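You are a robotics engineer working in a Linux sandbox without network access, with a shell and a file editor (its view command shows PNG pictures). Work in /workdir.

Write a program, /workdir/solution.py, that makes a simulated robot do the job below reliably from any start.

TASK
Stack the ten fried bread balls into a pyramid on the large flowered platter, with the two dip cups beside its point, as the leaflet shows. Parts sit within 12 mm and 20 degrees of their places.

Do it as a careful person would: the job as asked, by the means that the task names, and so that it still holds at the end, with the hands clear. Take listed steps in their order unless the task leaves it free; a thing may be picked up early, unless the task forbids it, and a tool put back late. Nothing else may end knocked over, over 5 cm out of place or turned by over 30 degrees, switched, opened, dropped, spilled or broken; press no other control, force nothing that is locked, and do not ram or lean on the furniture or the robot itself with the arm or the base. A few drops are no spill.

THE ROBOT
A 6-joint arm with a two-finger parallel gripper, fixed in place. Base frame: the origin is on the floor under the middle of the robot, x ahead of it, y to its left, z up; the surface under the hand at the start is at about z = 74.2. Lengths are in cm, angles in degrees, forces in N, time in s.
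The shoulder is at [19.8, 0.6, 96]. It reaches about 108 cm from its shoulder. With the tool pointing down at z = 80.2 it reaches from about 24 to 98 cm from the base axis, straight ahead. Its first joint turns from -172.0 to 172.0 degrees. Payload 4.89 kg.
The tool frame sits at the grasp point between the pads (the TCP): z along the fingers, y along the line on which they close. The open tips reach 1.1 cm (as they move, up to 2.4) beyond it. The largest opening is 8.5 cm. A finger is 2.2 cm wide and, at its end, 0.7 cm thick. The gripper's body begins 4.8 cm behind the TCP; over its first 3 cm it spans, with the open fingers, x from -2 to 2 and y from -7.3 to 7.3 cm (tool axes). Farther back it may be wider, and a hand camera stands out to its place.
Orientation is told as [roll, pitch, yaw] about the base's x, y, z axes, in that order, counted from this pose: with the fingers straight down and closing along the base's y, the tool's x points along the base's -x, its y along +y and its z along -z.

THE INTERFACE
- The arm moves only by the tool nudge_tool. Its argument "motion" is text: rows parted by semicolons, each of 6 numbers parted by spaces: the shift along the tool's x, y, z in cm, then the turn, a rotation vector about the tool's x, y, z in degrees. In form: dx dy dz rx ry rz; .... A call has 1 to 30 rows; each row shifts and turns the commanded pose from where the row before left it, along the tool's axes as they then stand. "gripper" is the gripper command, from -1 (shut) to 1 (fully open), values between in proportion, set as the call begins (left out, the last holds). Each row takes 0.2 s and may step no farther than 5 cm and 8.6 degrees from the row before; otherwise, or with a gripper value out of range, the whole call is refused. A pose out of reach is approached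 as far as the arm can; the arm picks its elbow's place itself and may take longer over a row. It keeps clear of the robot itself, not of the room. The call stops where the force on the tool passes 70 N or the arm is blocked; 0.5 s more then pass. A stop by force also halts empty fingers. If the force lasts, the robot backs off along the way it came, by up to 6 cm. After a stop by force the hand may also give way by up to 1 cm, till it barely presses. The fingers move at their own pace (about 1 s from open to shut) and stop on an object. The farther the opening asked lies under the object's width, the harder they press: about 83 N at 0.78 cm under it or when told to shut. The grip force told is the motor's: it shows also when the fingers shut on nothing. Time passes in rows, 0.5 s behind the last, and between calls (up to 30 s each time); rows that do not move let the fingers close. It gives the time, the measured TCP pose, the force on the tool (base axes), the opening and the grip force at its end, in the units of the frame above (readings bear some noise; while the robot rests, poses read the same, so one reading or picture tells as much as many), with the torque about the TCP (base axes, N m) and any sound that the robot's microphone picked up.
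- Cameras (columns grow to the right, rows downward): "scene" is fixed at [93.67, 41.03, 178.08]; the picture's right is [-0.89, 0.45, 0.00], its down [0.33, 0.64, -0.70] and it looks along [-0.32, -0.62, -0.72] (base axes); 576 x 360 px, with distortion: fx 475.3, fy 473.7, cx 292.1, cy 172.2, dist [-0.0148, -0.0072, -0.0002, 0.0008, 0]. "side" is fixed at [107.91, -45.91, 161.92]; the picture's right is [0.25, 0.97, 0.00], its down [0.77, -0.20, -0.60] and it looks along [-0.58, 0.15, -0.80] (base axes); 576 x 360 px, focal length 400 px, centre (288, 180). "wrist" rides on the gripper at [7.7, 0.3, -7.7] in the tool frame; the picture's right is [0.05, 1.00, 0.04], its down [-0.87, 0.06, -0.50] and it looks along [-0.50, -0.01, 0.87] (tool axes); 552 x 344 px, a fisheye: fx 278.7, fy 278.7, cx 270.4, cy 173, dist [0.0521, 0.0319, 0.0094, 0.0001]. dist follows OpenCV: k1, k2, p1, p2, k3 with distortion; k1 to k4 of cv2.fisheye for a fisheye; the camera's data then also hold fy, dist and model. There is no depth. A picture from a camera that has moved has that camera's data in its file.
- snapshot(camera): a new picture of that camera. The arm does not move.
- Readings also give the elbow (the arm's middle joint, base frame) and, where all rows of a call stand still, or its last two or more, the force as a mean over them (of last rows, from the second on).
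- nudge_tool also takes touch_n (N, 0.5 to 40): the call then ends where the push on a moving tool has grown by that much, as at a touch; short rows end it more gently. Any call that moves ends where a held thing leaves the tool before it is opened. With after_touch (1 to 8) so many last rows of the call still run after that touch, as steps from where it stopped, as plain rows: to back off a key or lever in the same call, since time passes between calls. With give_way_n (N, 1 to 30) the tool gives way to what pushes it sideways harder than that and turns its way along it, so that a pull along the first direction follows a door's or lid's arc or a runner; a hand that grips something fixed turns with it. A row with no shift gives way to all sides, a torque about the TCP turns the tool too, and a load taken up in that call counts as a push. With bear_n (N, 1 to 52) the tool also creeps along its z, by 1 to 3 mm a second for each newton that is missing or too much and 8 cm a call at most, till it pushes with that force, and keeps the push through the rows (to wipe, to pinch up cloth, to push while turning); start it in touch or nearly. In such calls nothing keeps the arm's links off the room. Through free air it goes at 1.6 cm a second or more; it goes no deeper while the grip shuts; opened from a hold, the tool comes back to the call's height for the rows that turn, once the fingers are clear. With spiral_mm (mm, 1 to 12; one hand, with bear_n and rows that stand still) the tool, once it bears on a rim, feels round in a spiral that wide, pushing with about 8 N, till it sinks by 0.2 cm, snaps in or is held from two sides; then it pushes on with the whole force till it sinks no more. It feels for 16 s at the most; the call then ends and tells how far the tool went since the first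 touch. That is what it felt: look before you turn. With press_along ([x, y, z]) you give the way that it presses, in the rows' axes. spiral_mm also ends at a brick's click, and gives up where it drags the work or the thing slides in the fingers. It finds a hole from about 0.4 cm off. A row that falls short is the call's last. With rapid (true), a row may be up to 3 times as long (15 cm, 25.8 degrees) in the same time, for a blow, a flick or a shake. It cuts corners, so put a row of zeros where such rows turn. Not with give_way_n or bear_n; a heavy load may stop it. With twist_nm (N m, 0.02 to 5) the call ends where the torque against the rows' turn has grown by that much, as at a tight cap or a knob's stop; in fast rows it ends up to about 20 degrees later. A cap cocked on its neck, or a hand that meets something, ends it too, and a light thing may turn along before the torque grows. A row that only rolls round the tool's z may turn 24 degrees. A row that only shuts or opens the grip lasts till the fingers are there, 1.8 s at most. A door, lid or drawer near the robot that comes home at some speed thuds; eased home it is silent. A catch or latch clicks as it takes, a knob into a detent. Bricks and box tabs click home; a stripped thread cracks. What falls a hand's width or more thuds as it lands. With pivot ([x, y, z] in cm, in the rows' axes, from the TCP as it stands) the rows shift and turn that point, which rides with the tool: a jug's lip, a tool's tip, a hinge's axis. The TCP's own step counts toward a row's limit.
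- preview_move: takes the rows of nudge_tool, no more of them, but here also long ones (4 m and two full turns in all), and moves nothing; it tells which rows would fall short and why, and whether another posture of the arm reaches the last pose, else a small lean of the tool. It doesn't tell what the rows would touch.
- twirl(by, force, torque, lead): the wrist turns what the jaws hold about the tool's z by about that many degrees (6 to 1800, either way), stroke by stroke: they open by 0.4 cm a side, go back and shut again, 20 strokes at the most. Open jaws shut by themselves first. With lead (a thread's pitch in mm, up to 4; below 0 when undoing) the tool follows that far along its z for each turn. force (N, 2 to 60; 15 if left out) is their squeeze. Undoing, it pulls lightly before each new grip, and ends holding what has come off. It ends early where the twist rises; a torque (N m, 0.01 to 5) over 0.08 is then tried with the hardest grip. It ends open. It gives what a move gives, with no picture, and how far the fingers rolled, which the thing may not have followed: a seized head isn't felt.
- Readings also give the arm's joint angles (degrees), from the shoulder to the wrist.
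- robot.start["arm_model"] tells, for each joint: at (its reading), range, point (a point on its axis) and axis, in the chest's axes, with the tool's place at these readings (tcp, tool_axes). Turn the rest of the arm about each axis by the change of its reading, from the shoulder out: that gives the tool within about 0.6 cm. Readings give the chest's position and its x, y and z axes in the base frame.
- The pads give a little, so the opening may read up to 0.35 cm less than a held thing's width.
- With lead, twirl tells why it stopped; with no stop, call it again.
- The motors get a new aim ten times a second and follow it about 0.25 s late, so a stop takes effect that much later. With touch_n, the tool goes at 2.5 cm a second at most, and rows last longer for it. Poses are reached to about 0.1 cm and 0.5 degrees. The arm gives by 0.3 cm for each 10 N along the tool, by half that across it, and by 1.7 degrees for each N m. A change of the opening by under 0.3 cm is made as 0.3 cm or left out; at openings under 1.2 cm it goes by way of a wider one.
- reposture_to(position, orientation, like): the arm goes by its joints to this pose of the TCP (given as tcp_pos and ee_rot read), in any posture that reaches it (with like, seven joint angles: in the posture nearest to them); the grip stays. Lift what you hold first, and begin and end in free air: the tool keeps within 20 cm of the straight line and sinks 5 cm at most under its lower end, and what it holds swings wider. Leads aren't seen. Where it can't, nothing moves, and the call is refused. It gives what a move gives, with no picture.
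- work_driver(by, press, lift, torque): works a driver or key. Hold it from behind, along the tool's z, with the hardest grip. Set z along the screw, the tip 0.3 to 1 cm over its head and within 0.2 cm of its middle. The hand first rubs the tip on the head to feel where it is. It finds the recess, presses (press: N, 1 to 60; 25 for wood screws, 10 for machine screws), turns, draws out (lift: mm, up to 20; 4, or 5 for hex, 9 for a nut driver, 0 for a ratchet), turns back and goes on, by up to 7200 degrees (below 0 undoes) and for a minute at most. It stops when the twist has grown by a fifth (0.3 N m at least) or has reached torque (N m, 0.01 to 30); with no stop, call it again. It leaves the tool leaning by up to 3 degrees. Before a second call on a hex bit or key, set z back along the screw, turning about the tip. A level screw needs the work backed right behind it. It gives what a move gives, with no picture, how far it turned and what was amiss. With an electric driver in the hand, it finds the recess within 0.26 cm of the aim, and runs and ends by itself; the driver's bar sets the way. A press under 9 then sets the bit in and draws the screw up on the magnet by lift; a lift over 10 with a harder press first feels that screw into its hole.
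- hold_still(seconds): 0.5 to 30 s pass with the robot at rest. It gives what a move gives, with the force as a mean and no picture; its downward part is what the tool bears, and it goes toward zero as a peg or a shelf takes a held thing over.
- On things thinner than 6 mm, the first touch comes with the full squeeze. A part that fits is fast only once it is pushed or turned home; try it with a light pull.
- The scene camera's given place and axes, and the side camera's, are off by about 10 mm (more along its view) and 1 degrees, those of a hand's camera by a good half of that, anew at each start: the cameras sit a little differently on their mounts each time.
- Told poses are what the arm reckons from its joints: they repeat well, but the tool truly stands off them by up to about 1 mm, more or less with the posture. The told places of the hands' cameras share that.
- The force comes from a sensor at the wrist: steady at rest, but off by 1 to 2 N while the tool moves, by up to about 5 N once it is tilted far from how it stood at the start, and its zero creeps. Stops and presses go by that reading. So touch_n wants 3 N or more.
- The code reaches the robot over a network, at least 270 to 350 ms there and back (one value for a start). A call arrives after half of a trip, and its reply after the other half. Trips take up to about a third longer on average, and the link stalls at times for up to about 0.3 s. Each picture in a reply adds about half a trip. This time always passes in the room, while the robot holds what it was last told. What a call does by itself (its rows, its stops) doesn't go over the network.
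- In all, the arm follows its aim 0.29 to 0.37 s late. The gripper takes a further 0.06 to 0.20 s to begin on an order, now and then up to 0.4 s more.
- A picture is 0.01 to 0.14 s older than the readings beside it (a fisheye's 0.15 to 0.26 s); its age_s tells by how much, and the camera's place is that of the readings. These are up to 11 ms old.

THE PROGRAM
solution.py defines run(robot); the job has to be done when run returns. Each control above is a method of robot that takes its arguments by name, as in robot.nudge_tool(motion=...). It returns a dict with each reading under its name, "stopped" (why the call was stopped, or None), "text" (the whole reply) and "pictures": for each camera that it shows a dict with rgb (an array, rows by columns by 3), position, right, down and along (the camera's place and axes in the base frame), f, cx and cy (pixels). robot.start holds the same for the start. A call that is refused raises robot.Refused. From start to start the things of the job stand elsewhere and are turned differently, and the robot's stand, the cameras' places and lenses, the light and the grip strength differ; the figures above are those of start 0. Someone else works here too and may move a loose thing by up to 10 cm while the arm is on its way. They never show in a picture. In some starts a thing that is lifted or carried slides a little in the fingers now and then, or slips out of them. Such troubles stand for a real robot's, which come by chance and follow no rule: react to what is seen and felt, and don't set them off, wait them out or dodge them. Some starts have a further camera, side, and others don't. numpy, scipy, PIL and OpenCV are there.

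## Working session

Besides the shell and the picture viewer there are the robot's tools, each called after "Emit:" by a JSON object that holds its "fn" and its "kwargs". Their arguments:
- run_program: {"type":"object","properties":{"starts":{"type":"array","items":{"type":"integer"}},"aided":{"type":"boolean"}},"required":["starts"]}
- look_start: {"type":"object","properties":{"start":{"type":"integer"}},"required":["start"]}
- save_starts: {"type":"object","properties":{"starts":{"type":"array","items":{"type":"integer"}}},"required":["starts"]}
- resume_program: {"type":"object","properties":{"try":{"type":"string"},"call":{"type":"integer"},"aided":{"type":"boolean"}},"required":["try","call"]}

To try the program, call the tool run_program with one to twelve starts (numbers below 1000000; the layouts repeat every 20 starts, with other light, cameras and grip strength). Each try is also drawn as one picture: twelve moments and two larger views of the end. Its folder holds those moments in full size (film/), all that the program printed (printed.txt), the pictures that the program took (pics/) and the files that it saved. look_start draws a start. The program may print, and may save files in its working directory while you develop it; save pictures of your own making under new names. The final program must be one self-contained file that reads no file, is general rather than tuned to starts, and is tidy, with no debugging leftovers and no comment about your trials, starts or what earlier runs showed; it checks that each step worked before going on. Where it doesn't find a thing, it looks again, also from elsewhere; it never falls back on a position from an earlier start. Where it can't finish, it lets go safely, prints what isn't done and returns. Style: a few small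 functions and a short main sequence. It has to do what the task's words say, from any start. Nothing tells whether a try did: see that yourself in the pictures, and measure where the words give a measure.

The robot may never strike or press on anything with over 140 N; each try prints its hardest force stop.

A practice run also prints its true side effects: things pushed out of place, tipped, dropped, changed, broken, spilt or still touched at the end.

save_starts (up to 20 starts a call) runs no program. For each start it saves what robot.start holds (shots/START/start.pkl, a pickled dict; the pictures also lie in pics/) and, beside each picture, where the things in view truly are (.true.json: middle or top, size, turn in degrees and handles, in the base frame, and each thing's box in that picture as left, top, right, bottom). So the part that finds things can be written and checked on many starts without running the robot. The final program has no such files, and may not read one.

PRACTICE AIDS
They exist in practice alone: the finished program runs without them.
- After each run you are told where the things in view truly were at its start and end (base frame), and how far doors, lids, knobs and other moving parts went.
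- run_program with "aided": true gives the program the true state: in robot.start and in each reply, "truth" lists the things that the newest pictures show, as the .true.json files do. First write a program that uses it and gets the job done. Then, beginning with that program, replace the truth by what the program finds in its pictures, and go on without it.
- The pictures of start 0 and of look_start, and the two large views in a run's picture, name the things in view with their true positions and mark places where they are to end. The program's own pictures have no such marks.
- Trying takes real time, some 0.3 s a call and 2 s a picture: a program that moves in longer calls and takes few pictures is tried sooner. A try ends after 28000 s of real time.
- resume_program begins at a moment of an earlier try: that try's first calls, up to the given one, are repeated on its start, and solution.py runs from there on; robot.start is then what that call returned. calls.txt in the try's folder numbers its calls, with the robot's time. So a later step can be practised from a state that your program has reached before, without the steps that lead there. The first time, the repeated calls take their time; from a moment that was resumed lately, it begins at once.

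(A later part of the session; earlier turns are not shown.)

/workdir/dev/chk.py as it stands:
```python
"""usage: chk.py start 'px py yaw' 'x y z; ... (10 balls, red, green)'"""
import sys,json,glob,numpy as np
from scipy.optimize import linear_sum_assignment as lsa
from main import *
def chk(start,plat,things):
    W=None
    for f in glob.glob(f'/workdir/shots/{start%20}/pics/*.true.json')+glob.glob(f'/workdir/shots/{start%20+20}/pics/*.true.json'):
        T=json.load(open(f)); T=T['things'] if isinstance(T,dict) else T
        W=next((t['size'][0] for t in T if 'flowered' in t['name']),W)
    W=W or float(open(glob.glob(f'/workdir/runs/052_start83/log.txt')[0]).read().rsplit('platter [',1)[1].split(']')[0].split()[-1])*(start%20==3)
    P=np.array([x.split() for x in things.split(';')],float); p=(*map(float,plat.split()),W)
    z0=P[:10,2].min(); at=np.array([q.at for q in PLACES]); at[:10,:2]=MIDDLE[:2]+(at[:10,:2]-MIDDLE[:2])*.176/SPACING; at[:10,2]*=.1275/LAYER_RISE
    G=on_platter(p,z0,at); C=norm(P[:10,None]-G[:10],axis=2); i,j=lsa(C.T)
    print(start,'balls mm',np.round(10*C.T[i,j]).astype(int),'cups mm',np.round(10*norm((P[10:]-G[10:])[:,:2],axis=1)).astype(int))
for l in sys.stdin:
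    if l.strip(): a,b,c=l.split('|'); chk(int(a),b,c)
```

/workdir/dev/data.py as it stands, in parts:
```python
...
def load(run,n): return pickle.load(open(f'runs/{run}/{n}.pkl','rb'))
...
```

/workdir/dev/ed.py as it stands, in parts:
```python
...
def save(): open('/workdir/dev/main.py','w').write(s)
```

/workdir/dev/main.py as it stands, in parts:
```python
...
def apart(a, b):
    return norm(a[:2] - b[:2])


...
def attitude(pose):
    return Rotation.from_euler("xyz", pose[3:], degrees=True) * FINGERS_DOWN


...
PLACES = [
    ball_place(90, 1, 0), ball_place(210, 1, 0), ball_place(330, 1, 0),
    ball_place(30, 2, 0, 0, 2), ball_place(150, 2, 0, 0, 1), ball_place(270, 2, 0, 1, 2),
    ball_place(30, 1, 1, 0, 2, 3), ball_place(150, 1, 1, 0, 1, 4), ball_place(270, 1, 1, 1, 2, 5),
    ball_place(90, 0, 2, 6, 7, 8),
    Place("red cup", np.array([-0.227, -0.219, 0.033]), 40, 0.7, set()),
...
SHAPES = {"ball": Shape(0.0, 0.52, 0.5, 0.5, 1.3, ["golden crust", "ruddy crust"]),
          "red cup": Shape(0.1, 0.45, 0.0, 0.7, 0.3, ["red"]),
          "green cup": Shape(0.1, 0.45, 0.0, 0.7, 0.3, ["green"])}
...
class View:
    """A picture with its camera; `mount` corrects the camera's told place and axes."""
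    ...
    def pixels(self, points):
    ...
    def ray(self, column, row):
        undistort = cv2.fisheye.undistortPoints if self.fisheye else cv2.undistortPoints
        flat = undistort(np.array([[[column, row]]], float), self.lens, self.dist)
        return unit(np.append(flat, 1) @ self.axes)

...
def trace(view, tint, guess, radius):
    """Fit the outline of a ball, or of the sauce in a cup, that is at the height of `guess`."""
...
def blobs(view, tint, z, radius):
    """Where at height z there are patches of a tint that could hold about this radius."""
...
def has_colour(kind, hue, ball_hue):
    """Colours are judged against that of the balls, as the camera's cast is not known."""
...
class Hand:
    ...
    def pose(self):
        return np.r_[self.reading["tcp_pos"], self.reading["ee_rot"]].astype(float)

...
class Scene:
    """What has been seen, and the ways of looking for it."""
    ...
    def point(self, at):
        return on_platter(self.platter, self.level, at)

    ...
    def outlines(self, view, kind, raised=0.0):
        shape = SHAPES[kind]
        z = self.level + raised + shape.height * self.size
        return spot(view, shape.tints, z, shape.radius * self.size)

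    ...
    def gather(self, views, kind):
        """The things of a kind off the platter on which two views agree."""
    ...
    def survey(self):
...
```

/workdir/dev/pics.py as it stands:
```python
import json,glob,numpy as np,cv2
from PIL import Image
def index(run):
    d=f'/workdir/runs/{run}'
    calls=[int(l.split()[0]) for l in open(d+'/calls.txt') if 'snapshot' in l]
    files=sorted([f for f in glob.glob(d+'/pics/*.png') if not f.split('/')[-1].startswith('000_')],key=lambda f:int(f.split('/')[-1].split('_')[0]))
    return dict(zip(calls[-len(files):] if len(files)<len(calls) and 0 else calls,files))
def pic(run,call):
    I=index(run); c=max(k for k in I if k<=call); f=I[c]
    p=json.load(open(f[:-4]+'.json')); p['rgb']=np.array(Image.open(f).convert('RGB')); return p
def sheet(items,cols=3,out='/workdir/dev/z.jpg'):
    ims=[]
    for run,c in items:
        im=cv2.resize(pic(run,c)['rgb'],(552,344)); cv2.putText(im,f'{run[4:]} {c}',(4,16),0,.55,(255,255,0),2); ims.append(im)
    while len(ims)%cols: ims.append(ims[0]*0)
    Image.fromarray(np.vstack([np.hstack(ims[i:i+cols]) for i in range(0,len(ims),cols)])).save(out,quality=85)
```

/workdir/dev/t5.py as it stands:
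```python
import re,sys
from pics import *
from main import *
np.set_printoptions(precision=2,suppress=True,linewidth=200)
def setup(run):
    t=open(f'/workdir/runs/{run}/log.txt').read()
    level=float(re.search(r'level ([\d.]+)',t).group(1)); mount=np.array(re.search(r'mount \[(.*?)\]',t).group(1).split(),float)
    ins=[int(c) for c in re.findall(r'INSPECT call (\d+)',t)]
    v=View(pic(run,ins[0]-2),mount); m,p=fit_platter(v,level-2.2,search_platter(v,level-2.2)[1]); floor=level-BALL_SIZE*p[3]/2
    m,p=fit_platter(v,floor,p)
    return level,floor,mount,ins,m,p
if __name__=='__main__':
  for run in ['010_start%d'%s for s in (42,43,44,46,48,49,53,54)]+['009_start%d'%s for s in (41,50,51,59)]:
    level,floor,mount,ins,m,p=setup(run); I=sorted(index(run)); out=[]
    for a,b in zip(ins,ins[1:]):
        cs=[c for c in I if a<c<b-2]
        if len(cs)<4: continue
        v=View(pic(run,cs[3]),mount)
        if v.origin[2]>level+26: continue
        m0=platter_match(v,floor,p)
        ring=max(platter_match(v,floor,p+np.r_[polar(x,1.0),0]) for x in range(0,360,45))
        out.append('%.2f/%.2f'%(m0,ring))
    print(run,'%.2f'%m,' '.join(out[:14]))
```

Emit:
{"fn": "run_program", "kwargs": {"starts": [104,106,108,109,112,113,114,115,116,117,118,119]}}

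```text
start 104: the program ran to its end; ended at 1271 s after 595 calls; force stops 0; side effects: none; picture: runs/054_start104/film.png
truly, at the start (base frame, cm): fried bread ball middle [37.9, -44.2, 76.3], turned 83.0 degrees; fried bread ball middle [70.4, 12.8, 76.3], turned -130.0 degrees; fried bread ball middle [46.5, -43.0, 76.3], turned 60.0 degrees; fried bread ball middle [79.1, 14.5, 76.3], turned 69.0 degrees; fried bread ball middle [47.3, -36.8, 76.3], turned 38.0 degrees; fried bread ball middle [76.3, 22.8, 76.3], turned 50.0 degrees; fried bread ball middle [41.5, -32.0, 76.3], turned 140.0 degrees; fried bread ball middle [69.4, 21.2, 76.3], turned -136.0 degrees; fried bread ball middle [35.1, -38.1, 76.3], turned 108.0 degrees; fried bread ball middle [64.9, 15.8, 76.3], turned -93.0 degrees; tomato sauce cup middle [51.3, 11.0, 75.3], turned -134.0 degrees; mint chutney cup middle [27.1, -27.2, 75.3], turned -121.0 degrees; steel draining plate middle [43.2, -39.7, 74.4], turned 41.0 degrees
truly, at the end (base frame, cm): fried bread ball middle [56.0, -13.9, 76.4], turned 115.0 degrees; fried bread ball middle [58.2, -15.8, 80.0], turned 137.0 degrees; fried bread ball middle [64.2, -11.2, 76.4], turned 92.0 degrees; fried bread ball middle [58.8, -13.0, 83.8], turned 40.0 degrees; fried bread ball middle [57.7, -18.7, 76.4], turned -11.0 degrees; fried bread ball middle [56.6, -11.1, 80.1], turned 19.0 degrees; fried bread ball middle [61.1, -15.0, 76.4], turned 113.0 degrees; fried bread ball middle [61.5, -12.2, 80.1], turned -105.0 degrees; fried bread ball middle [59.4, -10.2, 76.4], turned 26.0 degrees; fried bread ball middle [54.5, -9.2, 76.4], turned -133.0 degrees; tomato sauce cup middle [56.6, -2.6, 75.8],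 turned 147.0 degrees; mint chutney cup middle [48.1, -12.3, 75.8], turned -98.0 degrees; large flowered platter middle [57.0, -11.5, 74.6], turned -131.0 degrees; platter leaflet middle [84.3, -26.5, 87.9], turned -124.0 degrees; steel draining plate middle [43.2, -39.7, 74.4], turned 41.0 degrees
The pyramid and both cups are in place.

start 106: the program ran to its end; ended at 1449 s after 650 calls; force stops 0; side effects: none; picture: runs/054_start106/film.png
truly, at the start (base frame, cm): fried bread ball middle [33.8, -58.0, 77.0], turned 98.0 degrees; fried bread ball middle [91.0, -14.2, 77.0], turned -56.0 degrees; fried bread ball middle [43.0, -56.7, 77.0], turned 47.0 degrees; fried bread ball middle [97.0, -11.0, 77.0], turned 26.0 degrees; fried bread ball middle [47.7, -50.5, 77.0], turned -111.0 degrees; fried bread ball middle [93.2, -2.5, 77.0], turned 159.0 degrees; fried bread ball middle [40.3, -44.2, 77.0], turned 81.0 degrees; fried bread ball middle [87.2, -3.6, 77.0], turned 43.0 degrees; fried bread ball middle [34.1, -47.3, 77.0], turned 33.0 degrees; fried bread ball middle [82.4, -8.6, 77.0], turned 150.0 degrees; tomato sauce cup middle [70.1, -4.0, 75.9], turned -11.0 degrees; mint chutney cup middle [48.4, -23.2, 75.9], turned 172.0 degrees; large flowered platter middle [67.4, -32.7, 75.3], turned -140.0 degrees
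truly, at the end (base frame, cm): fried bread ball middle [65.8, -34.8, 77.1], turned 134.0 degrees; fried bread ball middle [71.9, -34.0, 80.8], turned -27.0 degrees; fried bread ball middle [74.9, -33.4, 77.1], turned 86.0 degrees; fried bread ball middle [69.0, -34.5, 84.5], turned 1.0 degrees; fried bread ball middle [66.9, -40.0, 77.1], turned 166.0 degrees; fried bread ball middle [67.2, -32.1, 80.8], turned 134.0 degrees; fried bread ball middle [70.1, -31.6, 77.1], turned -1.0 degrees; fried bread ball middle [67.9, -37.1, 80.7], turned -36.0 degrees; fried bread ball middle [71.1, -36.9, 77.1], turned 9.0 degrees; fried bread ball middle [65.2, -29.9, 77.1], turned 103.0 degrees; tomato sauce cup middle [68.4, -23.6, 76.5], turned -83.0 degrees; mint chutney cup middle [58.4, -32.0, 76.5], turned -160.0 degrees; large flowered platter middle [67.4, -32.7, 75.3], turned -140.0 degrees; platter leaflet middle [85.3, -56.4, 88.5], turned -142.0 degrees
The pyramid and both cups are in place.

start 108: the program ran to its end; ended at 1573 s after 739 calls; force stops 0; side effects: none; picture: runs/054_start108/film.png
truly, at the start (base frame, cm): fried bread ball middle [36.4, -53.1, 75.9], turned -56.0 degrees; fried bread ball middle [88.9, -25.5, 75.9], turned 103.0 degrees; fried bread ball middle [42.5, -54.7, 75.9], turned 10.0 degrees; fried bread ball middle [95.2, -21.7, 75.9], turned -17.0 degrees; fried bread ball middle [46.1, -45.1, 75.9], turned 74.0 degrees; fried bread ball middle [96.2, -15.6, 75.9], turned 173.0 degrees; fried bread ball middle [38.5, -42.1, 75.9], turned 74.0 degrees; fried bread ball middle [86.2, -13.9, 75.9], turned -147.0 degrees; fried bread ball middle [33.2, -48.3, 75.9], turned 84.0 degrees; fried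 bread ball middle [86.0, -20.1, 75.9], turned -1.0 degrees; tomato sauce cup middle [67.6, -5.0, 74.9], turned -160.0 degrees; mint chutney cup middle [31.2, -33.1, 74.9], turned -87.0 degrees; large flowered platter middle [60.0, -27.0, 74.2], turned -168.0 degrees; steel draining plate middle [40.2, -48.3, 74.0], turned 34.0 degrees
truly, at the end (base frame, cm): fried bread ball middle [56.3, -33.0, 76.0], turned 13.0 degrees; fried bread ball middle [63.2, -30.2, 79.6], turned 108.0 degrees; fried bread ball middle [65.8, -31.0, 76.0], turned 20.0 degrees; fried bread ball middle [60.4, -29.3, 83.1], turned -73.0 degrees; fried bread ball middle [57.8, -28.5, 76.0], turned 83.0 degrees; fried bread ball middle [59.9, -26.5, 79.5], turned 121.0 degrees; fried bread ball middle [61.0, -32.0, 76.0], turned 20.0 degrees; fried bread ball middle [59.3, -23.8, 76.0], turned -173.0 degrees; fried bread ball middle [62.6, -27.4, 76.0], turned 154.0 degrees; fried bread ball middle [58.4, -31.2, 79.6], turned 70.0 degrees; tomato sauce cup middle [64.8, -19.9, 75.4], turned 99.0 degrees; mint chutney cup middle [52.7, -22.4, 75.4], turned -88.0 degrees; large flowered platter middle [60.0, -27.0, 74.2], turned -168.0 degrees; platter leaflet middle [74.7, -55.6, 86.1], turned -145.0 degrees; steel draining plate middle [40.2, -48.3, 74.0], turned 34.0 degrees; steel draining plate middle [90.8, -18.7, 74.0], turned 34.0 degrees
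Looking again: no green cup is to be seen
Looking again: no green cup is to be seen
Looking again: no green cup is to be seen
The pyramid and both cups are in place.

start 109: the program ran to its end; ended at 1459 s after 648 calls; force stops 0; side effects: none; picture: runs/054_start109/film.png
truly, at the start (base frame, cm): fried bread ball middle [32.8, -66.7, 77.2], turned 2.0 degrees; fried bread ball middle [83.5, -25.1, 77.2], turned -39.0 degrees; fried bread ball middle [43.4, -68.1, 77.2], turned -111.0 degrees; fried bread ball middle [93.4, -21.0, 77.2], turned -20.0 degrees; fried bread ball middle [41.5, -59.4, 77.2], turned 117.0 degrees; fried bread ball middle [90.5, -13.7, 77.2], turned -57.0 degrees; fried bread ball middle [38.1, -54.7, 77.2], turned -96.0 degrees; fried bread ball middle [84.5, -13.6, 77.2], turned 162.0 degrees; fried bread ball middle [28.6, -60.9, 77.2], turned -143.0 degrees; fried bread ball middle [77.3, -17.7, 77.2], turned 58.0 degrees; tomato sauce cup middle [30.8, -37.0, 76.1], turned 106.0 degrees; mint chutney cup middle [72.8, -9.3, 76.1], turned 141.0 degrees
truly, at the end (base frame, cm): fried bread ball middle [56.2, -44.5, 77.3], turned -89.0 degrees; fried bread ball middle [62.1, -40.1, 80.7], turned -10.0 degrees; fried bread ball middle [57.1, -35.0, 77.3], turned -140.0 degrees; fried bread ball middle [59.3, -40.0, 84.1], turned -40.0 degrees; fried bread ball middle [56.6, -39.6, 77.3], turned 145.0 degrees; fried bread ball middle [58.2, -37.5, 80.7], turned -88.0 degrees; fried bread ball middle [60.6, -42.4, 77.3], turned -124.0 degrees; fried bread ball middle [57.7, -42.1, 80.6], turned 87.0 degrees; fried bread ball middle [60.9, -37.6, 77.3], turned 129.0 degrees; fried bread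 ball middle [64.8, -40.3, 77.3], turned 90.0 degrees; tomato sauce cup middle [61.5, -30.0, 76.6], turned 27.0 degrees; mint chutney cup middle [50.6, -35.2, 76.6], turned 162.0 degrees; large flowered platter middle [58.5, -37.8, 75.5], turned -155.0 degrees; platter leaflet middle [84.4, -53.3, 87.1], turned -154.0 degrees; steel draining plate middle [36.8, -62.1, 75.4], turned 35.0 degrees
The pyramid and both cups are in place.

start 112: the program ran to its end; ended at 1344 s after 624 calls; force stops 0; side effects: none; picture: runs/054_start112/film.png
truly, at the start (base frame, cm): fried bread ball middle [32.9, -62.4, 75.8], turned -32.0 degrees; fried bread ball middle [80.1, -17.3, 75.8], turned -91.0 degrees; fried bread ball middle [41.2, -58.3, 75.8], turned -131.0 degrees; fried bread ball middle [87.4, -14.1, 75.8], turned 118.0 degrees; fried bread ball middle [41.3, -51.9, 75.8], turned -28.0 degrees; fried bread ball middle [88.8, -6.4, 75.8], turned -150.0 degrees; fried bread ball middle [36.6, -46.9, 75.8], turned 116.0 degrees; fried bread ball middle [79.4, -7.2, 75.8], turned 114.0 degrees; fried bread ball middle [29.1, -57.3, 75.8], turned -12.0 degrees; fried bread ball middle [75.6, -12.4, 75.8], turned 105.0 degrees; tomato sauce cup middle [68.4, -4.5, 74.8], turned -47.0 degrees; mint chutney cup middle [34.2, -35.6, 74.8], turned 72.0 degrees; steel draining plate middle [37.4, -55.1, 74.0], turned 55.0 degrees; large flowered platter middle [61.9, -33.2, 74.2], turned -160.0 degrees
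truly, at the end (base frame, cm): fried bread ball middle [58.8, -39.9, 75.9], turned 47.0 degrees; fried bread ball middle [65.8, -35.8, 79.3], turned -71.0 degrees; fried bread ball middle [68.8, -36.3, 75.9], turned -108.0 degrees; fried bread ball middle [61.9, -32.5, 79.4], turned 82.0 degrees; fried bread ball middle [60.0, -34.7, 75.9], turned 13.0 degrees; fried bread ball middle [62.8, -35.4, 82.7], turned 170.0 degrees; fried bread ball middle [63.8, -38.0, 75.9], turned 79.0 degrees; fried bread ball middle [60.8, -37.6, 79.3], turned -164.0 degrees; fried bread ball middle [64.7, -33.0, 75.9], turned 70.0 degrees; fried bread ball middle [60.8, -29.7, 75.9], turned 112.0 degrees; tomato sauce cup middle [65.7, -25.4, 75.3], turned -136.0 degrees; mint chutney cup middle [54.2, -29.7, 75.3], turned 82.0 degrees; large flowered platter middle [61.9, -33.2, 74.2], turned -160.0 degrees; platter leaflet middle [76.3, -61.2, 87.2], turned -129.0 degrees; steel draining plate middle [37.4, -55.1, 74.0], turned 55.0 degrees; steel draining plate middle [83.5, -11.5, 74.0], turned 27.0 degrees
The pyramid and both cups are in place.

start 113: the program ran to its end; ended at 1355 s after 612 calls; force stops 0; side effects: none; picture: runs/054_start113/film.png
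truly, at the start (base frame, cm): fried bread ball middle [37.9, -52.1, 77.5], turned 85.0 degrees; fried bread ball middle [77.4, 1.0, 77.5], turned -83.0 degrees; fried bread ball middle [45.1, -52.7, 77.5], turned -148.0 degrees; fried bread ball middle [82.5, 4.7, 77.5], turned 108.0 degrees; fried bread ball middle [48.6, -44.1, 77.5], turned -56.0 degrees; fried bread ball middle [77.1, 10.4, 77.5], turned -115.0 degrees; fried bread ball middle [42.9, -40.5, 77.5], turned -119.0 degrees; fried bread ball middle [71.0, 8.9, 77.5], turned -9.0 degrees; fried bread ball middle [35.7, -45.1, 77.5], turned -106.0 degrees; fried bread ball middle [69.3, 1.8, 77.5], turned -146.0 degrees; tomato sauce cup middle [34.7, -25.9, 76.4], turned -124.0 degrees; mint chutney cup middle [53.9, 2.2, 76.4], turned 147.0 degrees; large flowered platter middle [62.0, -17.7, 75.8], turned -131.0 degrees; steel draining plate middle [75.3, 6.3, 75.4], turned 60.0 degrees; steel draining plate middle [41.9, -47.2, 75.4], turned 41.0 degrees; platter leaflet middle [88.6, -37.9, 89.0], turned -136.0 degrees
truly, at the end (base frame, cm): fried bread ball middle [60.9, -20.2, 77.6], turned 124.0 degrees; fried bread ball middle [66.8, -18.2, 81.3], turned -65.0 degrees; fried bread ball middle [59.2, -15.2, 77.6], turned -169.0 degrees; fried bread ball middle [63.9, -19.3, 85.0], turned 84.0 degrees; fried bread ball middle [62.7, -25.3, 77.6], turned -141.0 degrees; fried bread ball middle [61.5, -17.2, 81.4], turned -139.0 degrees; fried bread ball middle [64.3, -16.2, 77.6], turned 158.0 degrees; fried bread ball middle [63.4, -22.2, 81.2], turned -92.0 degrees; fried bread ball middle [66.3, -21.3, 77.6], turned -130.0 degrees; fried bread ball middle [69.7, -17.3, 77.6], turned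 -85.0 degrees; tomato sauce cup middle [61.6, -8.5, 76.9], turned 163.0 degrees; mint chutney cup middle [52.9, -18.5, 76.9], turned 175.0 degrees; large flowered platter middle [62.0, -17.7, 75.8], turned -131.0 degrees; platter leaflet middle [88.6, -37.9, 89.0], turned -136.0 degrees; steel draining plate middle [75.3, 6.3, 75.4], turned 60.0 degrees
Looking again: the ball has slid in the fingers
The pyramid and both cups are in place.

start 114: the program ran to its end; ended at 1494 s after 669 calls; force stops 0; side effects: none; picture: runs/054_start114/film.png
truly, at the start (base frame, cm): fried bread ball middle [48.7, -45.4, 75.5], turned -54.0 degrees; fried bread ball middle [87.0, -7.0, 75.5], turned -79.0 degrees; fried bread ball middle [54.8, -43.9, 75.5], turned 137.0 degrees; fried bread ball middle [94.0, -7.6, 75.5], turned 179.0 degrees; fried bread ball middle [55.0, -38.0, 75.5], turned -8.0 degrees; fried bread ball middle [95.8, 0.6, 75.5], turned 96.0 degrees; fried bread ball middle [46.6, -35.3, 75.5], turned 129.0 degrees; fried bread ball middle [89.2, 5.4, 75.5], turned -165.0 degrees; fried bread ball middle [42.4, -41.1, 75.5], turned 100.0 degrees; fried bread ball middle [84.5, -0.7, 75.5], turned 176.0 degrees; tomato sauce cup middle [46.4, -23.5, 74.5], turned 107.0 degrees; mint chutney cup middle [72.0, 3.6, 74.5], turned -116.0 degrees
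truly, at the end (base frame, cm): fried bread ball middle [74.4, -29.3, 75.7], turned -127.0 degrees; fried bread ball middle [74.6, -26.4, 79.0], turned -156.0 degrees; fried bread ball middle [80.4, -21.5, 75.7], turned 177.0 degrees; fried bread ball middle [72.8, -22.0, 79.2], turned 159.0 degrees; fried bread ball middle [72.3, -24.7, 75.7], turned 71.0 degrees; fried bread ball middle [75.3, -23.7, 82.6], turned 84.0 degrees; fried bread ball middle [77.3, -25.3, 75.7], turned 100.0 degrees; fried bread ball middle [77.8, -22.6, 79.1], turned -128.0 degrees; fried bread ball middle [75.4, -21.0, 75.7], turned 22.0 degrees; fried bread ball middle [70.7, -20.5, 75.7], turned 158.0 degrees; tomato sauce cup middle [72.2, -13.9, 75.0], turned 38.0 degrees; mint chutney cup middle [64.9, -23.8, 75.0], turned -85.0 degrees; large flowered platter middle [73.3, -22.4, 73.9], turned -127.0 degrees; platter leaflet middle [94.7, -45.5, 85.9], turned -125.0 degrees; steel draining plate middle [89.9, -1.7, 73.7], turned 24.0 degrees; steel draining plate middle [49.1, -42.1, 73.7], turned 64.0 degrees
The pyramid and both cups are in place.

start 115: the program ran to its end; ended at 1349 s after 601 calls; force stops 0; side effects: none; picture: runs/054_start115/film.png
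truly, at the start (base frame, cm): fried bread ball middle [38.1, -46.7, 77.0], turned -8.0 degrees; fried bread ball middle [89.4, -2.2, 77.0], turned 23.0 degrees; fried bread ball middle [44.8, -41.2, 77.0], turned -42.0 degrees; fried bread ball middle [93.7, 3.3, 77.0], turned 133.0 degrees; fried bread ball middle [43.9, -35.2, 77.0], turned -71.0 degrees; fried bread ball middle [88.7, 11.3, 77.0], turned 117.0 degrees; fried bread ball middle [34.4, -33.8, 77.0], turned -120.0 degrees; fried bread ball middle [81.3, 6.5, 77.0], turned 32.0 degrees; fried bread ball middle [32.7, -40.7, 77.0], turned 133.0 degrees; fried bread ball middle [82.4, 0.1, 77.0], turned -3.0 degrees; tomato sauce cup middle [63.4, 13.7, 76.0], turned 161.0 degrees; mint chutney cup middle [39.4, -17.3, 76.0], turned 120.0 degrees; large flowered platter middle [62.5, -19.3, 75.4], turned -142.0 degrees; steel draining plate middle [38.4, -40.6, 75.0], turned 64.0 degrees; platter leaflet middle [85.2, -43.5, 88.1], turned -129.0 degrees
truly, at the end (base frame, cm): fried bread ball middle [69.7, -20.4, 77.2], turned 14.0 degrees; fried bread ball middle [62.1, -18.9, 80.9], turned -25.0 degrees; fried bread ball middle [61.7, -26.8, 77.2], turned 41.0 degrees; fried bread ball middle [63.8, -21.3, 84.6], turned 96.0 degrees; fried bread ball middle [61.0, -21.6, 77.2], turned -15.0 degrees; fried bread ball middle [66.8, -20.7, 80.9], turned 144.0 degrees; fried bread ball middle [65.9, -23.4, 77.2], turned -123.0 degrees; fried bread ball middle [60.3, -16.5, 77.2], turned 16.0 degrees; fried bread ball middle [65.0, -18.5, 77.2], turned -142.0 degrees; fried bread ball middle [62.9, -24.0, 80.8], turned 87.0 degrees; tomato sauce cup middle [63.7, -10.4, 76.5], turned 78.0 degrees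; mint chutney cup middle [53.5, -18.4, 76.5], turned 138.0 degrees; large flowered platter middle [62.5, -19.3, 75.4], turned -142.0 degrees; platter leaflet middle [85.2, -43.5, 88.1], turned -129.0 degrees; steel draining plate middle [38.4, -40.6, 75.0], turned 64.0 degrees
Looking again: the red cup has moved
The pyramid and both cups are in place.

start 116: the program ran to its end; ended at 1513 s after 686 calls; force stops 0; side effects: none; picture: runs/054_start116/film.png
truly, at the start (base frame, cm): fried bread ball middle [28.1, -70.0, 76.8], turned 145.0 degrees; fried bread ball middle [73.7, -25.4, 76.8], turned 82.0 degrees; fried bread ball middle [34.0, -63.3, 76.8], turned -148.0 degrees; fried bread ball middle [80.1, -23.2, 76.8], turned -148.0 degrees; fried bread ball middle [30.9, -58.3, 76.8], turned 51.0 degrees; fried bread ball middle [80.0, -13.6, 76.8], turned -79.0 degrees; fried bread ball middle [23.8, -55.8, 76.8], turned -20.0 degrees; fried bread ball middle [72.9, -15.9, 76.8], turned -46.0 degrees; fried bread ball middle [22.0, -62.7, 76.8], turned -70.0 degrees; fried bread ball middle [69.5, -21.3, 76.8], turned -160.0 degrees; tomato sauce cup middle [53.1, -18.9, 75.8], turned 37.0 degrees; mint chutney cup middle [24.1, -39.5, 75.8], turned -89.0 degrees; steel draining plate middle [75.2, -19.5, 75.0], turned 36.0 degrees
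truly, at the end (base frame, cm): fried bread ball middle [58.1, -40.6, 80.3], turned 178.0 degrees; fried bread ball middle [53.9, -42.8, 80.2], turned 0.0 degrees; fried bread ball middle [53.0, -35.7, 76.9], turned -172.0 degrees; fried bread ball middle [55.4, -40.6, 83.7], turned -179.0 degrees; fried bread ball middle [56.9, -38.1, 76.9], turned -34.0 degrees; fried bread ball middle [54.2, -38.2, 80.3], turned -97.0 degrees; fried bread ball middle [56.8, -43.0, 76.9], turned -38.0 degrees; fried bread ball middle [60.9, -40.8, 76.9], turned -10.0 degrees; fried bread ball middle [52.7, -40.3, 76.9], turned -34.0 degrees; fried bread ball middle [52.4, -45.3, 76.9], turned 156.0 degrees; tomato sauce cup middle [57.2, -30.7, 76.3], turned -37.0 degrees; mint chutney cup middle [46.5, -36.3, 76.3], turned -63.0 degrees; large flowered platter middle [54.5, -38.6, 75.2], turned -153.0 degrees; platter leaflet middle [76.0, -58.2, 87.4], turned -147.0 degrees; steel draining plate middle [75.2, -19.5, 75.0], turned 36.0 degrees; steel draining plate middle [28.2, -62.1, 75.0], turned 71.0 degrees
Looking again: the ball has slid in the fingers
The pyramid and both cups are in place.

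start 117: the program ran to its end; ended at 1452 s after 669 calls; force stops 0; side effects: none; picture: runs/054_start117/film.png
truly, at the start (base frame, cm): fried bread ball middle [40.8, -47.2, 76.5], turned 119.0 degrees; fried bread ball middle [88.8, -3.8, 76.5], turned 164.0 degrees; fried bread ball middle [48.8, -45.9, 76.5], turned -172.0 degrees; fried bread ball middle [96.5, 1.6, 76.5], turned 48.0 degrees; fried bread ball middle [49.4, -37.3, 76.5], turned 155.0 degrees; fried bread ball middle [90.7, 12.5, 76.5], turned -4.0 degrees; fried bread ball middle [42.7, -34.1, 76.5], turned 110.0 degrees; fried bread ball middle [83.2, 10.6, 76.5], turned 70.0 degrees; fried bread ball middle [34.5, -39.0, 76.5], turned -33.0 degrees; fried bread ball middle [82.4, -1.9, 76.5], turned -102.0 degrees; tomato sauce cup middle [31.9, -28.8, 75.4], turned 125.0 degrees; mint chutney cup middle [65.9, 15.9, 75.4], turned -99.0 degrees; large flowered platter middle [62.8, -15.4, 74.9], turned -119.0 degrees; steel draining plate middle [88.8, 4.1, 74.7], turned 59.0 degrees
truly, at the end (base frame, cm): fried bread ball middle [64.9, -21.6, 76.5], turned 44.0 degrees; fried bread ball middle [66.8, -15.1, 79.8], turned -148.0 degrees; fried bread ball middle [69.1, -13.7, 76.5], turned -124.0 degrees; fried bread ball middle [64.7, -16.4, 83.2], turned 29.0 degrees; fried bread ball middle [62.3, -17.7, 76.5], turned -157.0 degrees; fried bread ball middle [62.5, -15.1, 79.9], turned -18.0 degrees; fried bread ball middle [64.6, -13.7, 76.5], turned 35.0 degrees; fried bread ball middle [64.7, -18.9, 79.8], turned -1.0 degrees; fried bread ball middle [67.1, -17.7, 76.5], turned -49.0 degrees; fried bread ball middle [60.2, -13.9, 76.5],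 turned -117.0 degrees; tomato sauce cup middle [60.8, -7.6, 75.9], turned 61.0 degrees; mint chutney cup middle [55.2, -17.8, 75.9], turned -62.0 degrees; large flowered platter middle [62.9, -15.4, 74.9], turned -119.0 degrees; platter leaflet middle [79.4, -38.7, 86.6], turned -129.0 degrees; steel draining plate middle [88.8, 4.1, 74.7], turned 59.0 degrees
The pyramid and both cups are in place.

start 118: the program ran to its end; ended at 1263 s after 582 calls; force stops 0; side effects: none; picture: runs/054_start118/film.png
truly, at the start (base frame, cm): fried bread ball middle [21.1, -65.9, 75.7], turned 170.0 degrees; fried bread ball middle [80.9, -25.0, 75.7], turned 156.0 degrees; fried bread ball middle [33.6, -65.9, 75.7], turned 130.0 degrees; fried bread ball middle [86.9, -25.5, 75.7], turned 36.0 degrees; fried bread ball middle [31.3, -58.8, 75.7], turned -165.0 degrees; fried bread ball middle [90.5, -16.5, 75.7], turned 62.0 degrees; fried bread ball middle [28.0, -51.7, 75.7], turned 60.0 degrees; fried bread ball middle [83.9, -16.3, 75.7], turned 61.0 degrees; fried bread ball middle [21.5, -59.0, 75.7], turned 39.0 degrees; fried bread ball middle [77.6, -18.6, 75.7], turned -128.0 degrees; tomato sauce cup middle [51.6, -13.8, 74.7], turned 22.0 degrees; mint chutney cup middle [24.5, -33.4, 74.7], turned 114.0 degrees
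truly, at the end (base frame, cm): fried bread ball middle [52.8, -42.5, 75.8], turned 102.0 degrees; fried bread ball middle [53.5, -39.7, 79.3], turned 89.0 degrees; fried bread ball middle [59.7, -35.3, 75.8], turned -176.0 degrees; fried bread ball middle [52.1, -34.8, 79.3], turned 28.0 degrees; fried bread ball middle [51.3, -37.7, 75.8], turned -113.0 degrees; fried bread ball middle [54.1, -36.9, 82.8], turned 54.0 degrees; fried bread ball middle [56.3, -38.8, 75.8], turned 52.0 degrees; fried bread ball middle [56.9, -36.0, 79.3], turned 112.0 degrees; fried bread ball middle [54.9, -33.9, 75.8], turned -20.0 degrees; fried bread ball middle [49.9, -32.7, 75.8], turned -145.0 degrees; tomato sauce cup middle [52.6, -26.5, 75.2], turned -36.0 degrees; mint chutney cup middle [43.9, -35.6, 75.2], turned 157.0 degrees; large flowered platter middle [52.6, -35.2, 74.0], turned -134.0 degrees; platter leaflet middle [75.2, -59.2, 85.8], turned -146.0 degrees
The pyramid and both cups are in place.

start 119: the program ran to its end; ended at 1456 s after 676 calls; force stops 0; side effects: none; picture: runs/054_start119/film.png
truly, at the start (base frame, cm): fried bread ball middle [54.3, -58.5, 77.3], turned -90.0 degrees; fried bread ball middle [95.6, -7.9, 77.3], turned 57.0 degrees; fried bread ball middle [61.5, -55.0, 77.3], turned -1.0 degrees; fried bread ball middle [99.2, 1.7, 77.3], turned 77.0 degrees; fried bread ball middle [62.7, -47.8, 77.3], turned -89.0 degrees; fried bread ball middle [92.0, 3.2, 77.3], turned -155.0 degrees; fried bread ball middle [58.5, -43.4, 77.3], turned 170.0 degrees; fried bread ball middle [86.0, -0.4, 77.3], turned -100.0 degrees; fried bread ball middle [52.6, -48.9, 77.3], turned 17.0 degrees; fried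 bread ball middle [89.0, -5.9, 77.3], turned 103.0 degrees; tomato sauce cup middle [41.9, -28.9, 76.2], turned -26.0 degrees; mint chutney cup middle [73.1, 1.7, 76.2], turned -50.0 degrees; large flowered platter middle [70.3, -21.8, 75.6], turned -116.0 degrees; steel draining plate middle [92.0, -1.0, 75.3], turned 75.0 degrees
truly, at the end (base frame, cm): fried bread ball middle [72.8, -28.9, 77.5], turned -157.0 degrees; fried bread ball middle [69.9, -21.4, 81.1], turned 53.0 degrees; fried bread ball middle [77.5, -19.5, 77.5], turned 51.0 degrees; fried bread ball middle [72.4, -22.9, 84.8], turned 70.0 degrees; fried bread ball middle [69.6, -24.3, 77.5], turned -12.0 degrees; fried bread ball middle [74.9, -21.1, 81.1], turned -100.0 degrees; fried bread ball middle [72.3, -19.5, 77.5], turned 97.0 degrees; fried bread ball middle [67.1, -20.1, 77.5], turned -24.0 degrees; fried bread ball middle [75.3, -24.1, 77.5], turned 8.0 degrees; fried bread ball middle [72.5, -25.8, 81.0], turned 36.0 degrees; tomato sauce cup middle [67.4, -13.1, 76.8], turned -84.0 degrees; mint chutney cup middle [61.8, -24.8, 76.8], turned -8.0 degrees; large flowered platter middle [70.3, -21.8, 75.6], turned -116.0 degrees; platter leaflet middle [96.7, -31.9, 87.0], turned -124.0 degrees; steel draining plate middle [57.9, -51.0, 75.3], turned 48.0 degrees; steel draining plate middle [92.0, -1.0, 75.3], turned 75.0 degrees
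The pyramid and both cups are in place.
```

```bash
cd /workdir && cp dev/main.py dev/main_v5_clean.py; cd dev; sed -i "s/^    W=W or float.*/    W=W or {3:29.0,12:27.6,14:27.0}[start%20]/" chk.py; grep -h "platter \[" ../runs/052_start83/log.txt ../runs/036_start54/log.txt | sed -n '1p;$p' | grep -o "platter.*"; python3 chk.py <<'E'
104|57.0 -11.5 -131|56.0 -13.9 76.4;58.2 -15.8 80.0;64.2 -11.2 76.4;58.8 -13.0 83.8;57.7 -18.7 76.4;56.6 -11.1 80.1;61.1 -15.0 76.4;61.5 -12.2 80.1;59.4 -10.2 76.4;54.5 -9.2 76.4;56.6 -2.6 0;48.1 -12.3 0
106|67.4 -32.7 -140|65.8 -34.8 77.1;71.9 -34.0 80.8;74.9 -33.4 77.1;69.0 -34.5 84.5;66.9 -40.0 77.1;67.2 -32.1 80.8;70.1 -31.6 77.1;67.9 -37.1 80.7;71.1 -36.9 77.1;65.2 -29.9 77.1;68.4 -23.6 0;58.4 -32.0 0
108|60.0 -27.0 -168|56.3 -33.0 76.0;63.2 -30.2 79.6;65.8 -31.0 76.0;60.4 -29.3 83.1;57.8 -28.5 76.0;59.9 -26.5 79.5;61.0 -32.0 76.0;59.3 -23.8 76.0;62.6 -27.4 76.0;58.4 -31.2 79.6;64.8 -19.9 0;52.7 -22.4 0
109|58.5 -37.8 -155|56.2 -44.5 77.3;62.1 -40.1 80.7;57.1 -35.0 77.3;59.3 -40.0 84.1;56.6 -39.6 77.3;58.2 -37.5 80.7;60.6 -42.4 77.3;57.7 -42.1 80.6;60.9 -37.6 77.3;64.8 -40.3 77.3;61.5 -30.0 0;50.6 -35.2 0
112|61.9 -33.2 -160|58.8 -39.9 75.9;65.8 -35.8 79.3;68.8 -36.3 75.9;61.9 -32.5 79.4;60.0 -34.7 75.9;62.8 -35.4 82.7;63.8 -38.0 75.9;60.8 -37.6 79.3;64.7 -33.0 75.9;60.8 -29.7 75.9;65.7 -25.4 0;54.2 -29.7 0
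113|62.0 -17.7 -131|60.9 -20.2 77.6;66.8 -18.2 81.3;59.2 -15.2 77.6;63.9 -19.3 85.0;62.7 -25.3 77.6;61.5 -17.2 81.4;64.3 -16.2 77.6;63.4 -22.2 81.2;66.3 -21.3 77.6;69.7 -17.3 77.6;61.6 -8.5 0;52.9 -18.5 0
114|73.3 -22.4 -127|74.4 -29.3 75.7;74.6 -26.4 79.0;80.4 -21.5 75.7;72.8 -22.0 79.2;72.3 -24.7 75.7;75.3 -23.7 82.6;77.3 -25.3 75.7;77.8 -22.6 79.1;75.4 -21.0 75.7;70.7 -20.5 75.7;72.2 -13.9 0;64.9 -23.8 0
115|62.5 -19.3 -142|69.7 -20.4 77.2;62.1 -18.9 80.9;61.7 -26.8 77.2;63.8 -21.3 84.6;61.0 -21.6 77.2;66.8 -20.7 80.9;65.9 -23.4 77.2;60.3 -16.5 77.2;65.0 -18.5 77.2;62.9 -24.0 80.8;63.7 -10.4 0;53.5 -18.4 0
116|54.5 -38.6 -153|58.1 -40.6 80.3;53.9 -42.8 80.2;53.0 -35.7 76.9;55.4 -40.6 83.7;56.9 -38.1 76.9;54.2 -38.2 80.3;56.8 -43.0 76.9;60.9 -40.8 76.9;52.7 -40.3 76.9;52.4 -45.3 76.9;57.2 -30.7 0;46.5 -36.3 0
117|62.9 -15.4 -119|64.9 -21.6 76.5;66.8 -15.1 79.8;69.1 -13.7 76.5;64.7 -16.4 83.2;62.3 -17.7 76.5;62.5 -15.1 79.9;64.6 -13.7 76.5;64.7 -18.9 79.8;67.1 -17.7 76.5;60.2 -13.9 76.5;60.8 -7.6 0;55.2 -17.8 0
118|52.6 -35.2 -134|52.8 -42.5 75.8;53.5 -39.7 79.3;59.7 -35.3 75.8;52.1 -34.8 79.3;51.3 -37.7 75.8;54.1 -36.9 82.8;56.3 -38.8 75.8;56.9 -36.0 79.3;54.9 -33.9 75.8;49.9 -32.7 75.8;52.6 -26.5 0;43.9 -35.6 0
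119|70.3 -21.8 -116|72.8 -28.9 77.5;69.9 -21.4 81.1;77.5 -19.5 77.5;72.4 -22.9 84.8;69.6 -24.3 77.5;74.9 -21.1 81.1;72.3 -19.5 77.5;67.1 -20.1 77.5;75.3 -24.1 77.5;72.5 -25.8 81.0;67.4 -13.1 0;61.8 -24.8 0
E
cat t9.py; python3 - <<'E'
from pics import *
I=index('054_start108'); K=sorted(I); print(K[:18]); sheet([('054_start108',c) for c in K[4:8]],2)
E
```

```text
platter [  50.09  -35.95 -113.75   29.15]
platter [  73.3   -22.38 -126.99   27.06]
104 balls mm [2 1 0 1 1 1 0 2 1 2] cups mm [1 0]
106 balls mm [4 3 3 0 3 1 1 1 2 1] cups mm [1 1]
108 balls mm [1 1 2 1 1 1 2 2 1 2] cups mm [1 0]
109 balls mm [2 1 2 4 1 1 2 1 2 3] cups mm [0 1]
112 balls mm [2 3 1 4 6 3 2 4 3 3] cups mm [0 3]
113 balls mm [3 2 1 3 4 2 2 3 2 1] cups mm [1 0]
114 balls mm [1 0 2 1 3 1 2 2 1 3] cups mm [1 1]
115 balls mm [2 1 1 3 1 1 2 1 1 3] cups mm [1 1]
116 balls mm [2 2 1 4 1 1 1 1 1 2] cups mm [1 1]
117 balls mm [1 1 2 1 1 0 1 1 2 2] cups mm [0 0]
118 balls mm [1 1 3 3 2 3 2 0 1 2] cups mm [0 1]
119 balls mm [3 4 4 2 3 2 2 1 2 1] cups mm [1 1]
from t5 import *
import main,glob,os,sys
from multiprocessing import Pool
def hue_of(run): return np.array(re.search(r'hue \[(.*?)\]',open(f'/workdir/runs/{run}/log.txt').read()).group(1).split(),float)
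_mb=cv2.medianBlur
def job(run):
    level,floor,mount,ins,m,p=setup(run); s=Scene(None); s.level,s.platter,s.size,s.ball_hue=level,p,BALL_SIZE*p[3],hue_of(run)
    C=[c for c in index(run) if c<ins[0]-13][-8:]; V=[View(pic(run,c),mount) for c in C]; out=run
    for k in (1,):
        cv2.medianBlur=lambda t,n:cv2.morphologyEx(_mb(t,n),cv2.MORPH_CLOSE,np.ones((k,k)))
        out+=' |'
        for kind in ('red cup','green cup','ball'):
            S=[c for v in V for c in s.see(v,kind,share=.55)]; out+=' %d/%d'%(len(s.gather(V,kind)),len(S))
    return out
runs={}
for d in sorted(glob.glob('/workdir/runs/0*_start*')):
    if os.path.basename(d)[:3] in('009','010','027','029'): runs[d.split('start')[1]]=os.path.basename(d)
if __name__=='__main__':
    for o in Pool(4).map(job,runs.values()): print(o)
[1, 3, 5, 7, 9, 11, 13, 15, 17, 19, 21, 23, 25, 27, 29, 31, 33, 35]
```

View /workdir/dev/z.jpg

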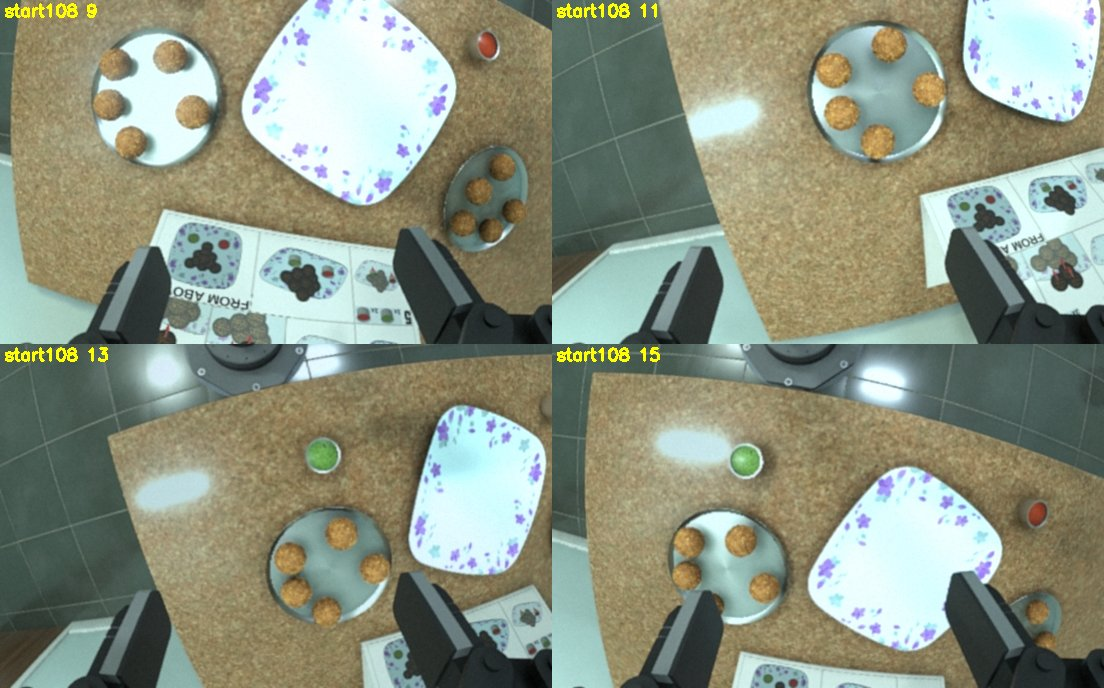

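```bash
cd /workdir; cd dev; cat > t10.py <<'E'
"""replay the first survey of a run offline from its pictures -> Scene"""
from pics import *
from main import *
import main,pickle,os,sys
np.set_printoptions(precision=2,suppress=True,linewidth=200)
def replay(run):
    I=index(run); K=sorted(I); it=iter(K)
    class H: pose=np.array([22,-58,101,0,0,0.]); camera=np.array([7.7,.3,-7.7])
    s=Scene(H); used=[]
    def view(camera='wrist'):
        c=next(it); used.append(c); return View(pic(run,c),s.mount*('wrist' in I[c]))
    s.view=view; s.look=lambda pose:view()
    def glances():
        while 1: yield view()
    s.glances=glances; s.survey()
    return dict(level=s.level,size=s.size,platter=s.platter,ball_hue=s.ball_hue,mount=s.mount),used[-13:-5]
def scene(run):
    f=f'/workdir/runs/{run}/survey.pkl'
    if not os.path.exists(f): pickle.dump(replay(run),open(f,'wb'))
    d,C=pickle.load(open(f,'rb')); s=Scene(None); s.__dict__.update(d)
    return s,[View(pic(run,c),s.mount) for c in C]
if __name__=='__main__':
    s,V=scene(sys.argv[1]); print(s.ball_hue,s.size,s.level)
    for v in V[3:]:
        print([(p.centre[:2],round(p.radius/.45/s.size,2),round(p.share,2),np.array(p.hue),bool(has_colour('green cup',p.hue,s.ball_hue))) for p in s.outlines(v,'green cup') if apart(p.centre,np.array([31.2,-33.1]))<4])
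E
python3 t10.py 054_start108 | sed 's/np.float64//g; s/array//g; s/, dtype=float32//g'
```

```text
[0.22 0.5 ] 4.577754436355988 75.98894797409338
[]
[(([ 31.03, -33.16]), (0.95), (1.0), ([-0.42,  0.64]), True)]
[(([ 31.09, -33.15]), (0.94), (1.0), ([-0.38,  0.55]), True)]
[(([ 31.18, -32.96]), (0.92), (1.0), ([-0.38,  0.54]), True)]
[(([ 31.32, -32.88]), (0.89), (0.62), ([-0.4 ,  0.57]), True)]
```

```bash
cd /workdir/dev; python3 - <<'E' | sed 's/np.float64//g; s/array//g; s/, dtype=float32//g'
from t10 import *
run='054_start108'; s,V=scene(run); print({k:len(s.gather(V,k)) for k in SHAPES}, s.gather(V,'green cup'))
K=[c for c in sorted(index(run)) if c>575]; print(K)
E
```

```text
{'ball': 10, 'red cup': 1, 'green cup': 1} [([ 31.14, -33.06,  76.45])]
[586, 588, 590, 593, 602, 604, 625, 627, 629, 632, 641, 643, 667, 669, 670, 672, 674, 676, 678, 680, 682, 684, 686, 688, 690, 692, 693, 695, 697, 699, 701, 703, 705, 707, 709, 711, 713, 715, 716, 718, 720, 722, 724, 726, 728, 730, 732, 734, 736, 738]
```

```bash
cd /workdir/dev; python3 - <<'E' | sed 's/np.float64//g; s/array//g; s/, dtype=float32//g'
from t10 import *
run='054_start108'; s,V=scene(run); at=s.point(PLACES[11].at); ims=[]
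for c in (667,669,713,715,736,738):
    v=View(pic(run,c),s.mount); p=trace(v,'green',at,.45*s.size); u,w=v.pixels(at)
    print(c,'blobs',[round(apart(g,at),2) for g in blobs(v,'green',at[2],.45*s.size) if apart(g,at)<3],p and (round(apart(p.centre,at),2),round(p.radius/.45/s.size,2),round(p.share,2),np.array(p.hue),bool(has_colour('green cup',p.hue,s.ball_hue))))
    t=np.clip(v.tints['green']*160+60,0,255).astype(np.uint8)
    ims.append(np.vstack([cv2.resize(cv2.getRectSubPix(a,(80,80),(u,w)),(160,160)) for a in (v.picture['rgb'],np.dstack([t]*3))]))
Image.fromarray(np.hstack(ims)).save('z.jpg',quality=90)
E
```

```text
667 blobs [(1.02)] None
669 blobs [(1.26)] None
713 blobs [(1.34)] None
715 blobs [(1.29)] None
736 blobs [(0.56)] None
738 blobs [(0.89)] None
```

View /workdir/dev/z.jpg

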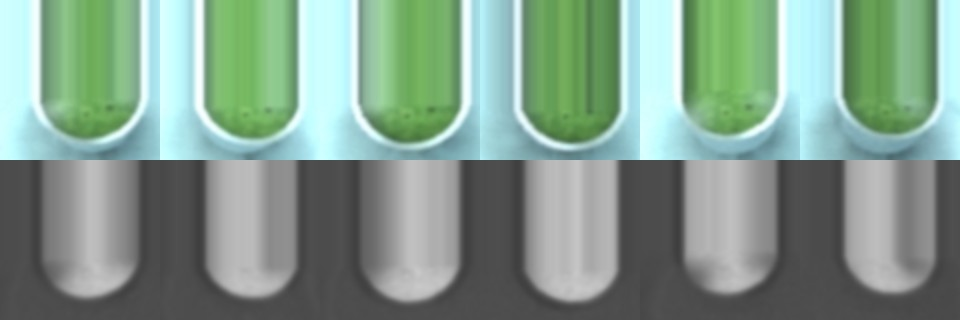

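```bash
cd /workdir; cd dev; python3 - <<'E'
from main import *
import pickle,glob
o=[]
for n in range(40):
    st=pickle.load(open(f'/workdir/shots/{n}/start.pkl','rb')); p=st['pictures']['wrist']; v=View(p,np.zeros(6)); pose=np.r_[st['tcp_pos'],st['ee_rot']]; A=attitude(pose).inv()
    h,w=p['rgb'].shape[:2]; ang=lambda r:np.degrees(np.arctan2(-r[0],r[2])); cam=A.apply(v.origin-pose[:3])
    tip=np.array([1.1,4.25,1.1])-cam
    o.append([ang(A.apply(v.ray(w/2,0))),ang(A.apply(v.ray(w/2,h-1))),ang(tip),p['f'],*cam])
o=np.array(o); np.set_printoptions(precision=1,suppress=True); print('top,bottom,tip,f,cam'); print(np.percentile(o,[0,10,50,90,100],axis=0))
from pics import *
p=json.load(open('/workdir/runs/054_start108/pics/000_wrist.json')); p['rgb']=np.zeros((344,552,3),np.uint8); r=View(p,np.zeros(6)).ray(276,0); print(np.degrees(np.arctan2(r[0],-r[2])))
sheet([('054_start108',667),('054_start119',10000)],2)
E
```

```text
top,bottom,tip,f,cam
[[-15.6  53.9  35.2 256.2   7.4  -0.5  -8.1]
 [-13.6  55.6  35.8 260.4   7.6  -0.4  -8. ]
 [ -9.2  60.6  37.8 279.4   7.9   0.1  -7.7]
 [ -4.3  64.5  39.2 293.2   8.3   0.5  -7.5]
 [ -1.3  66.4  41.1 296.3   8.7   0.6  -7.5]]
-5.813838647992421
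```

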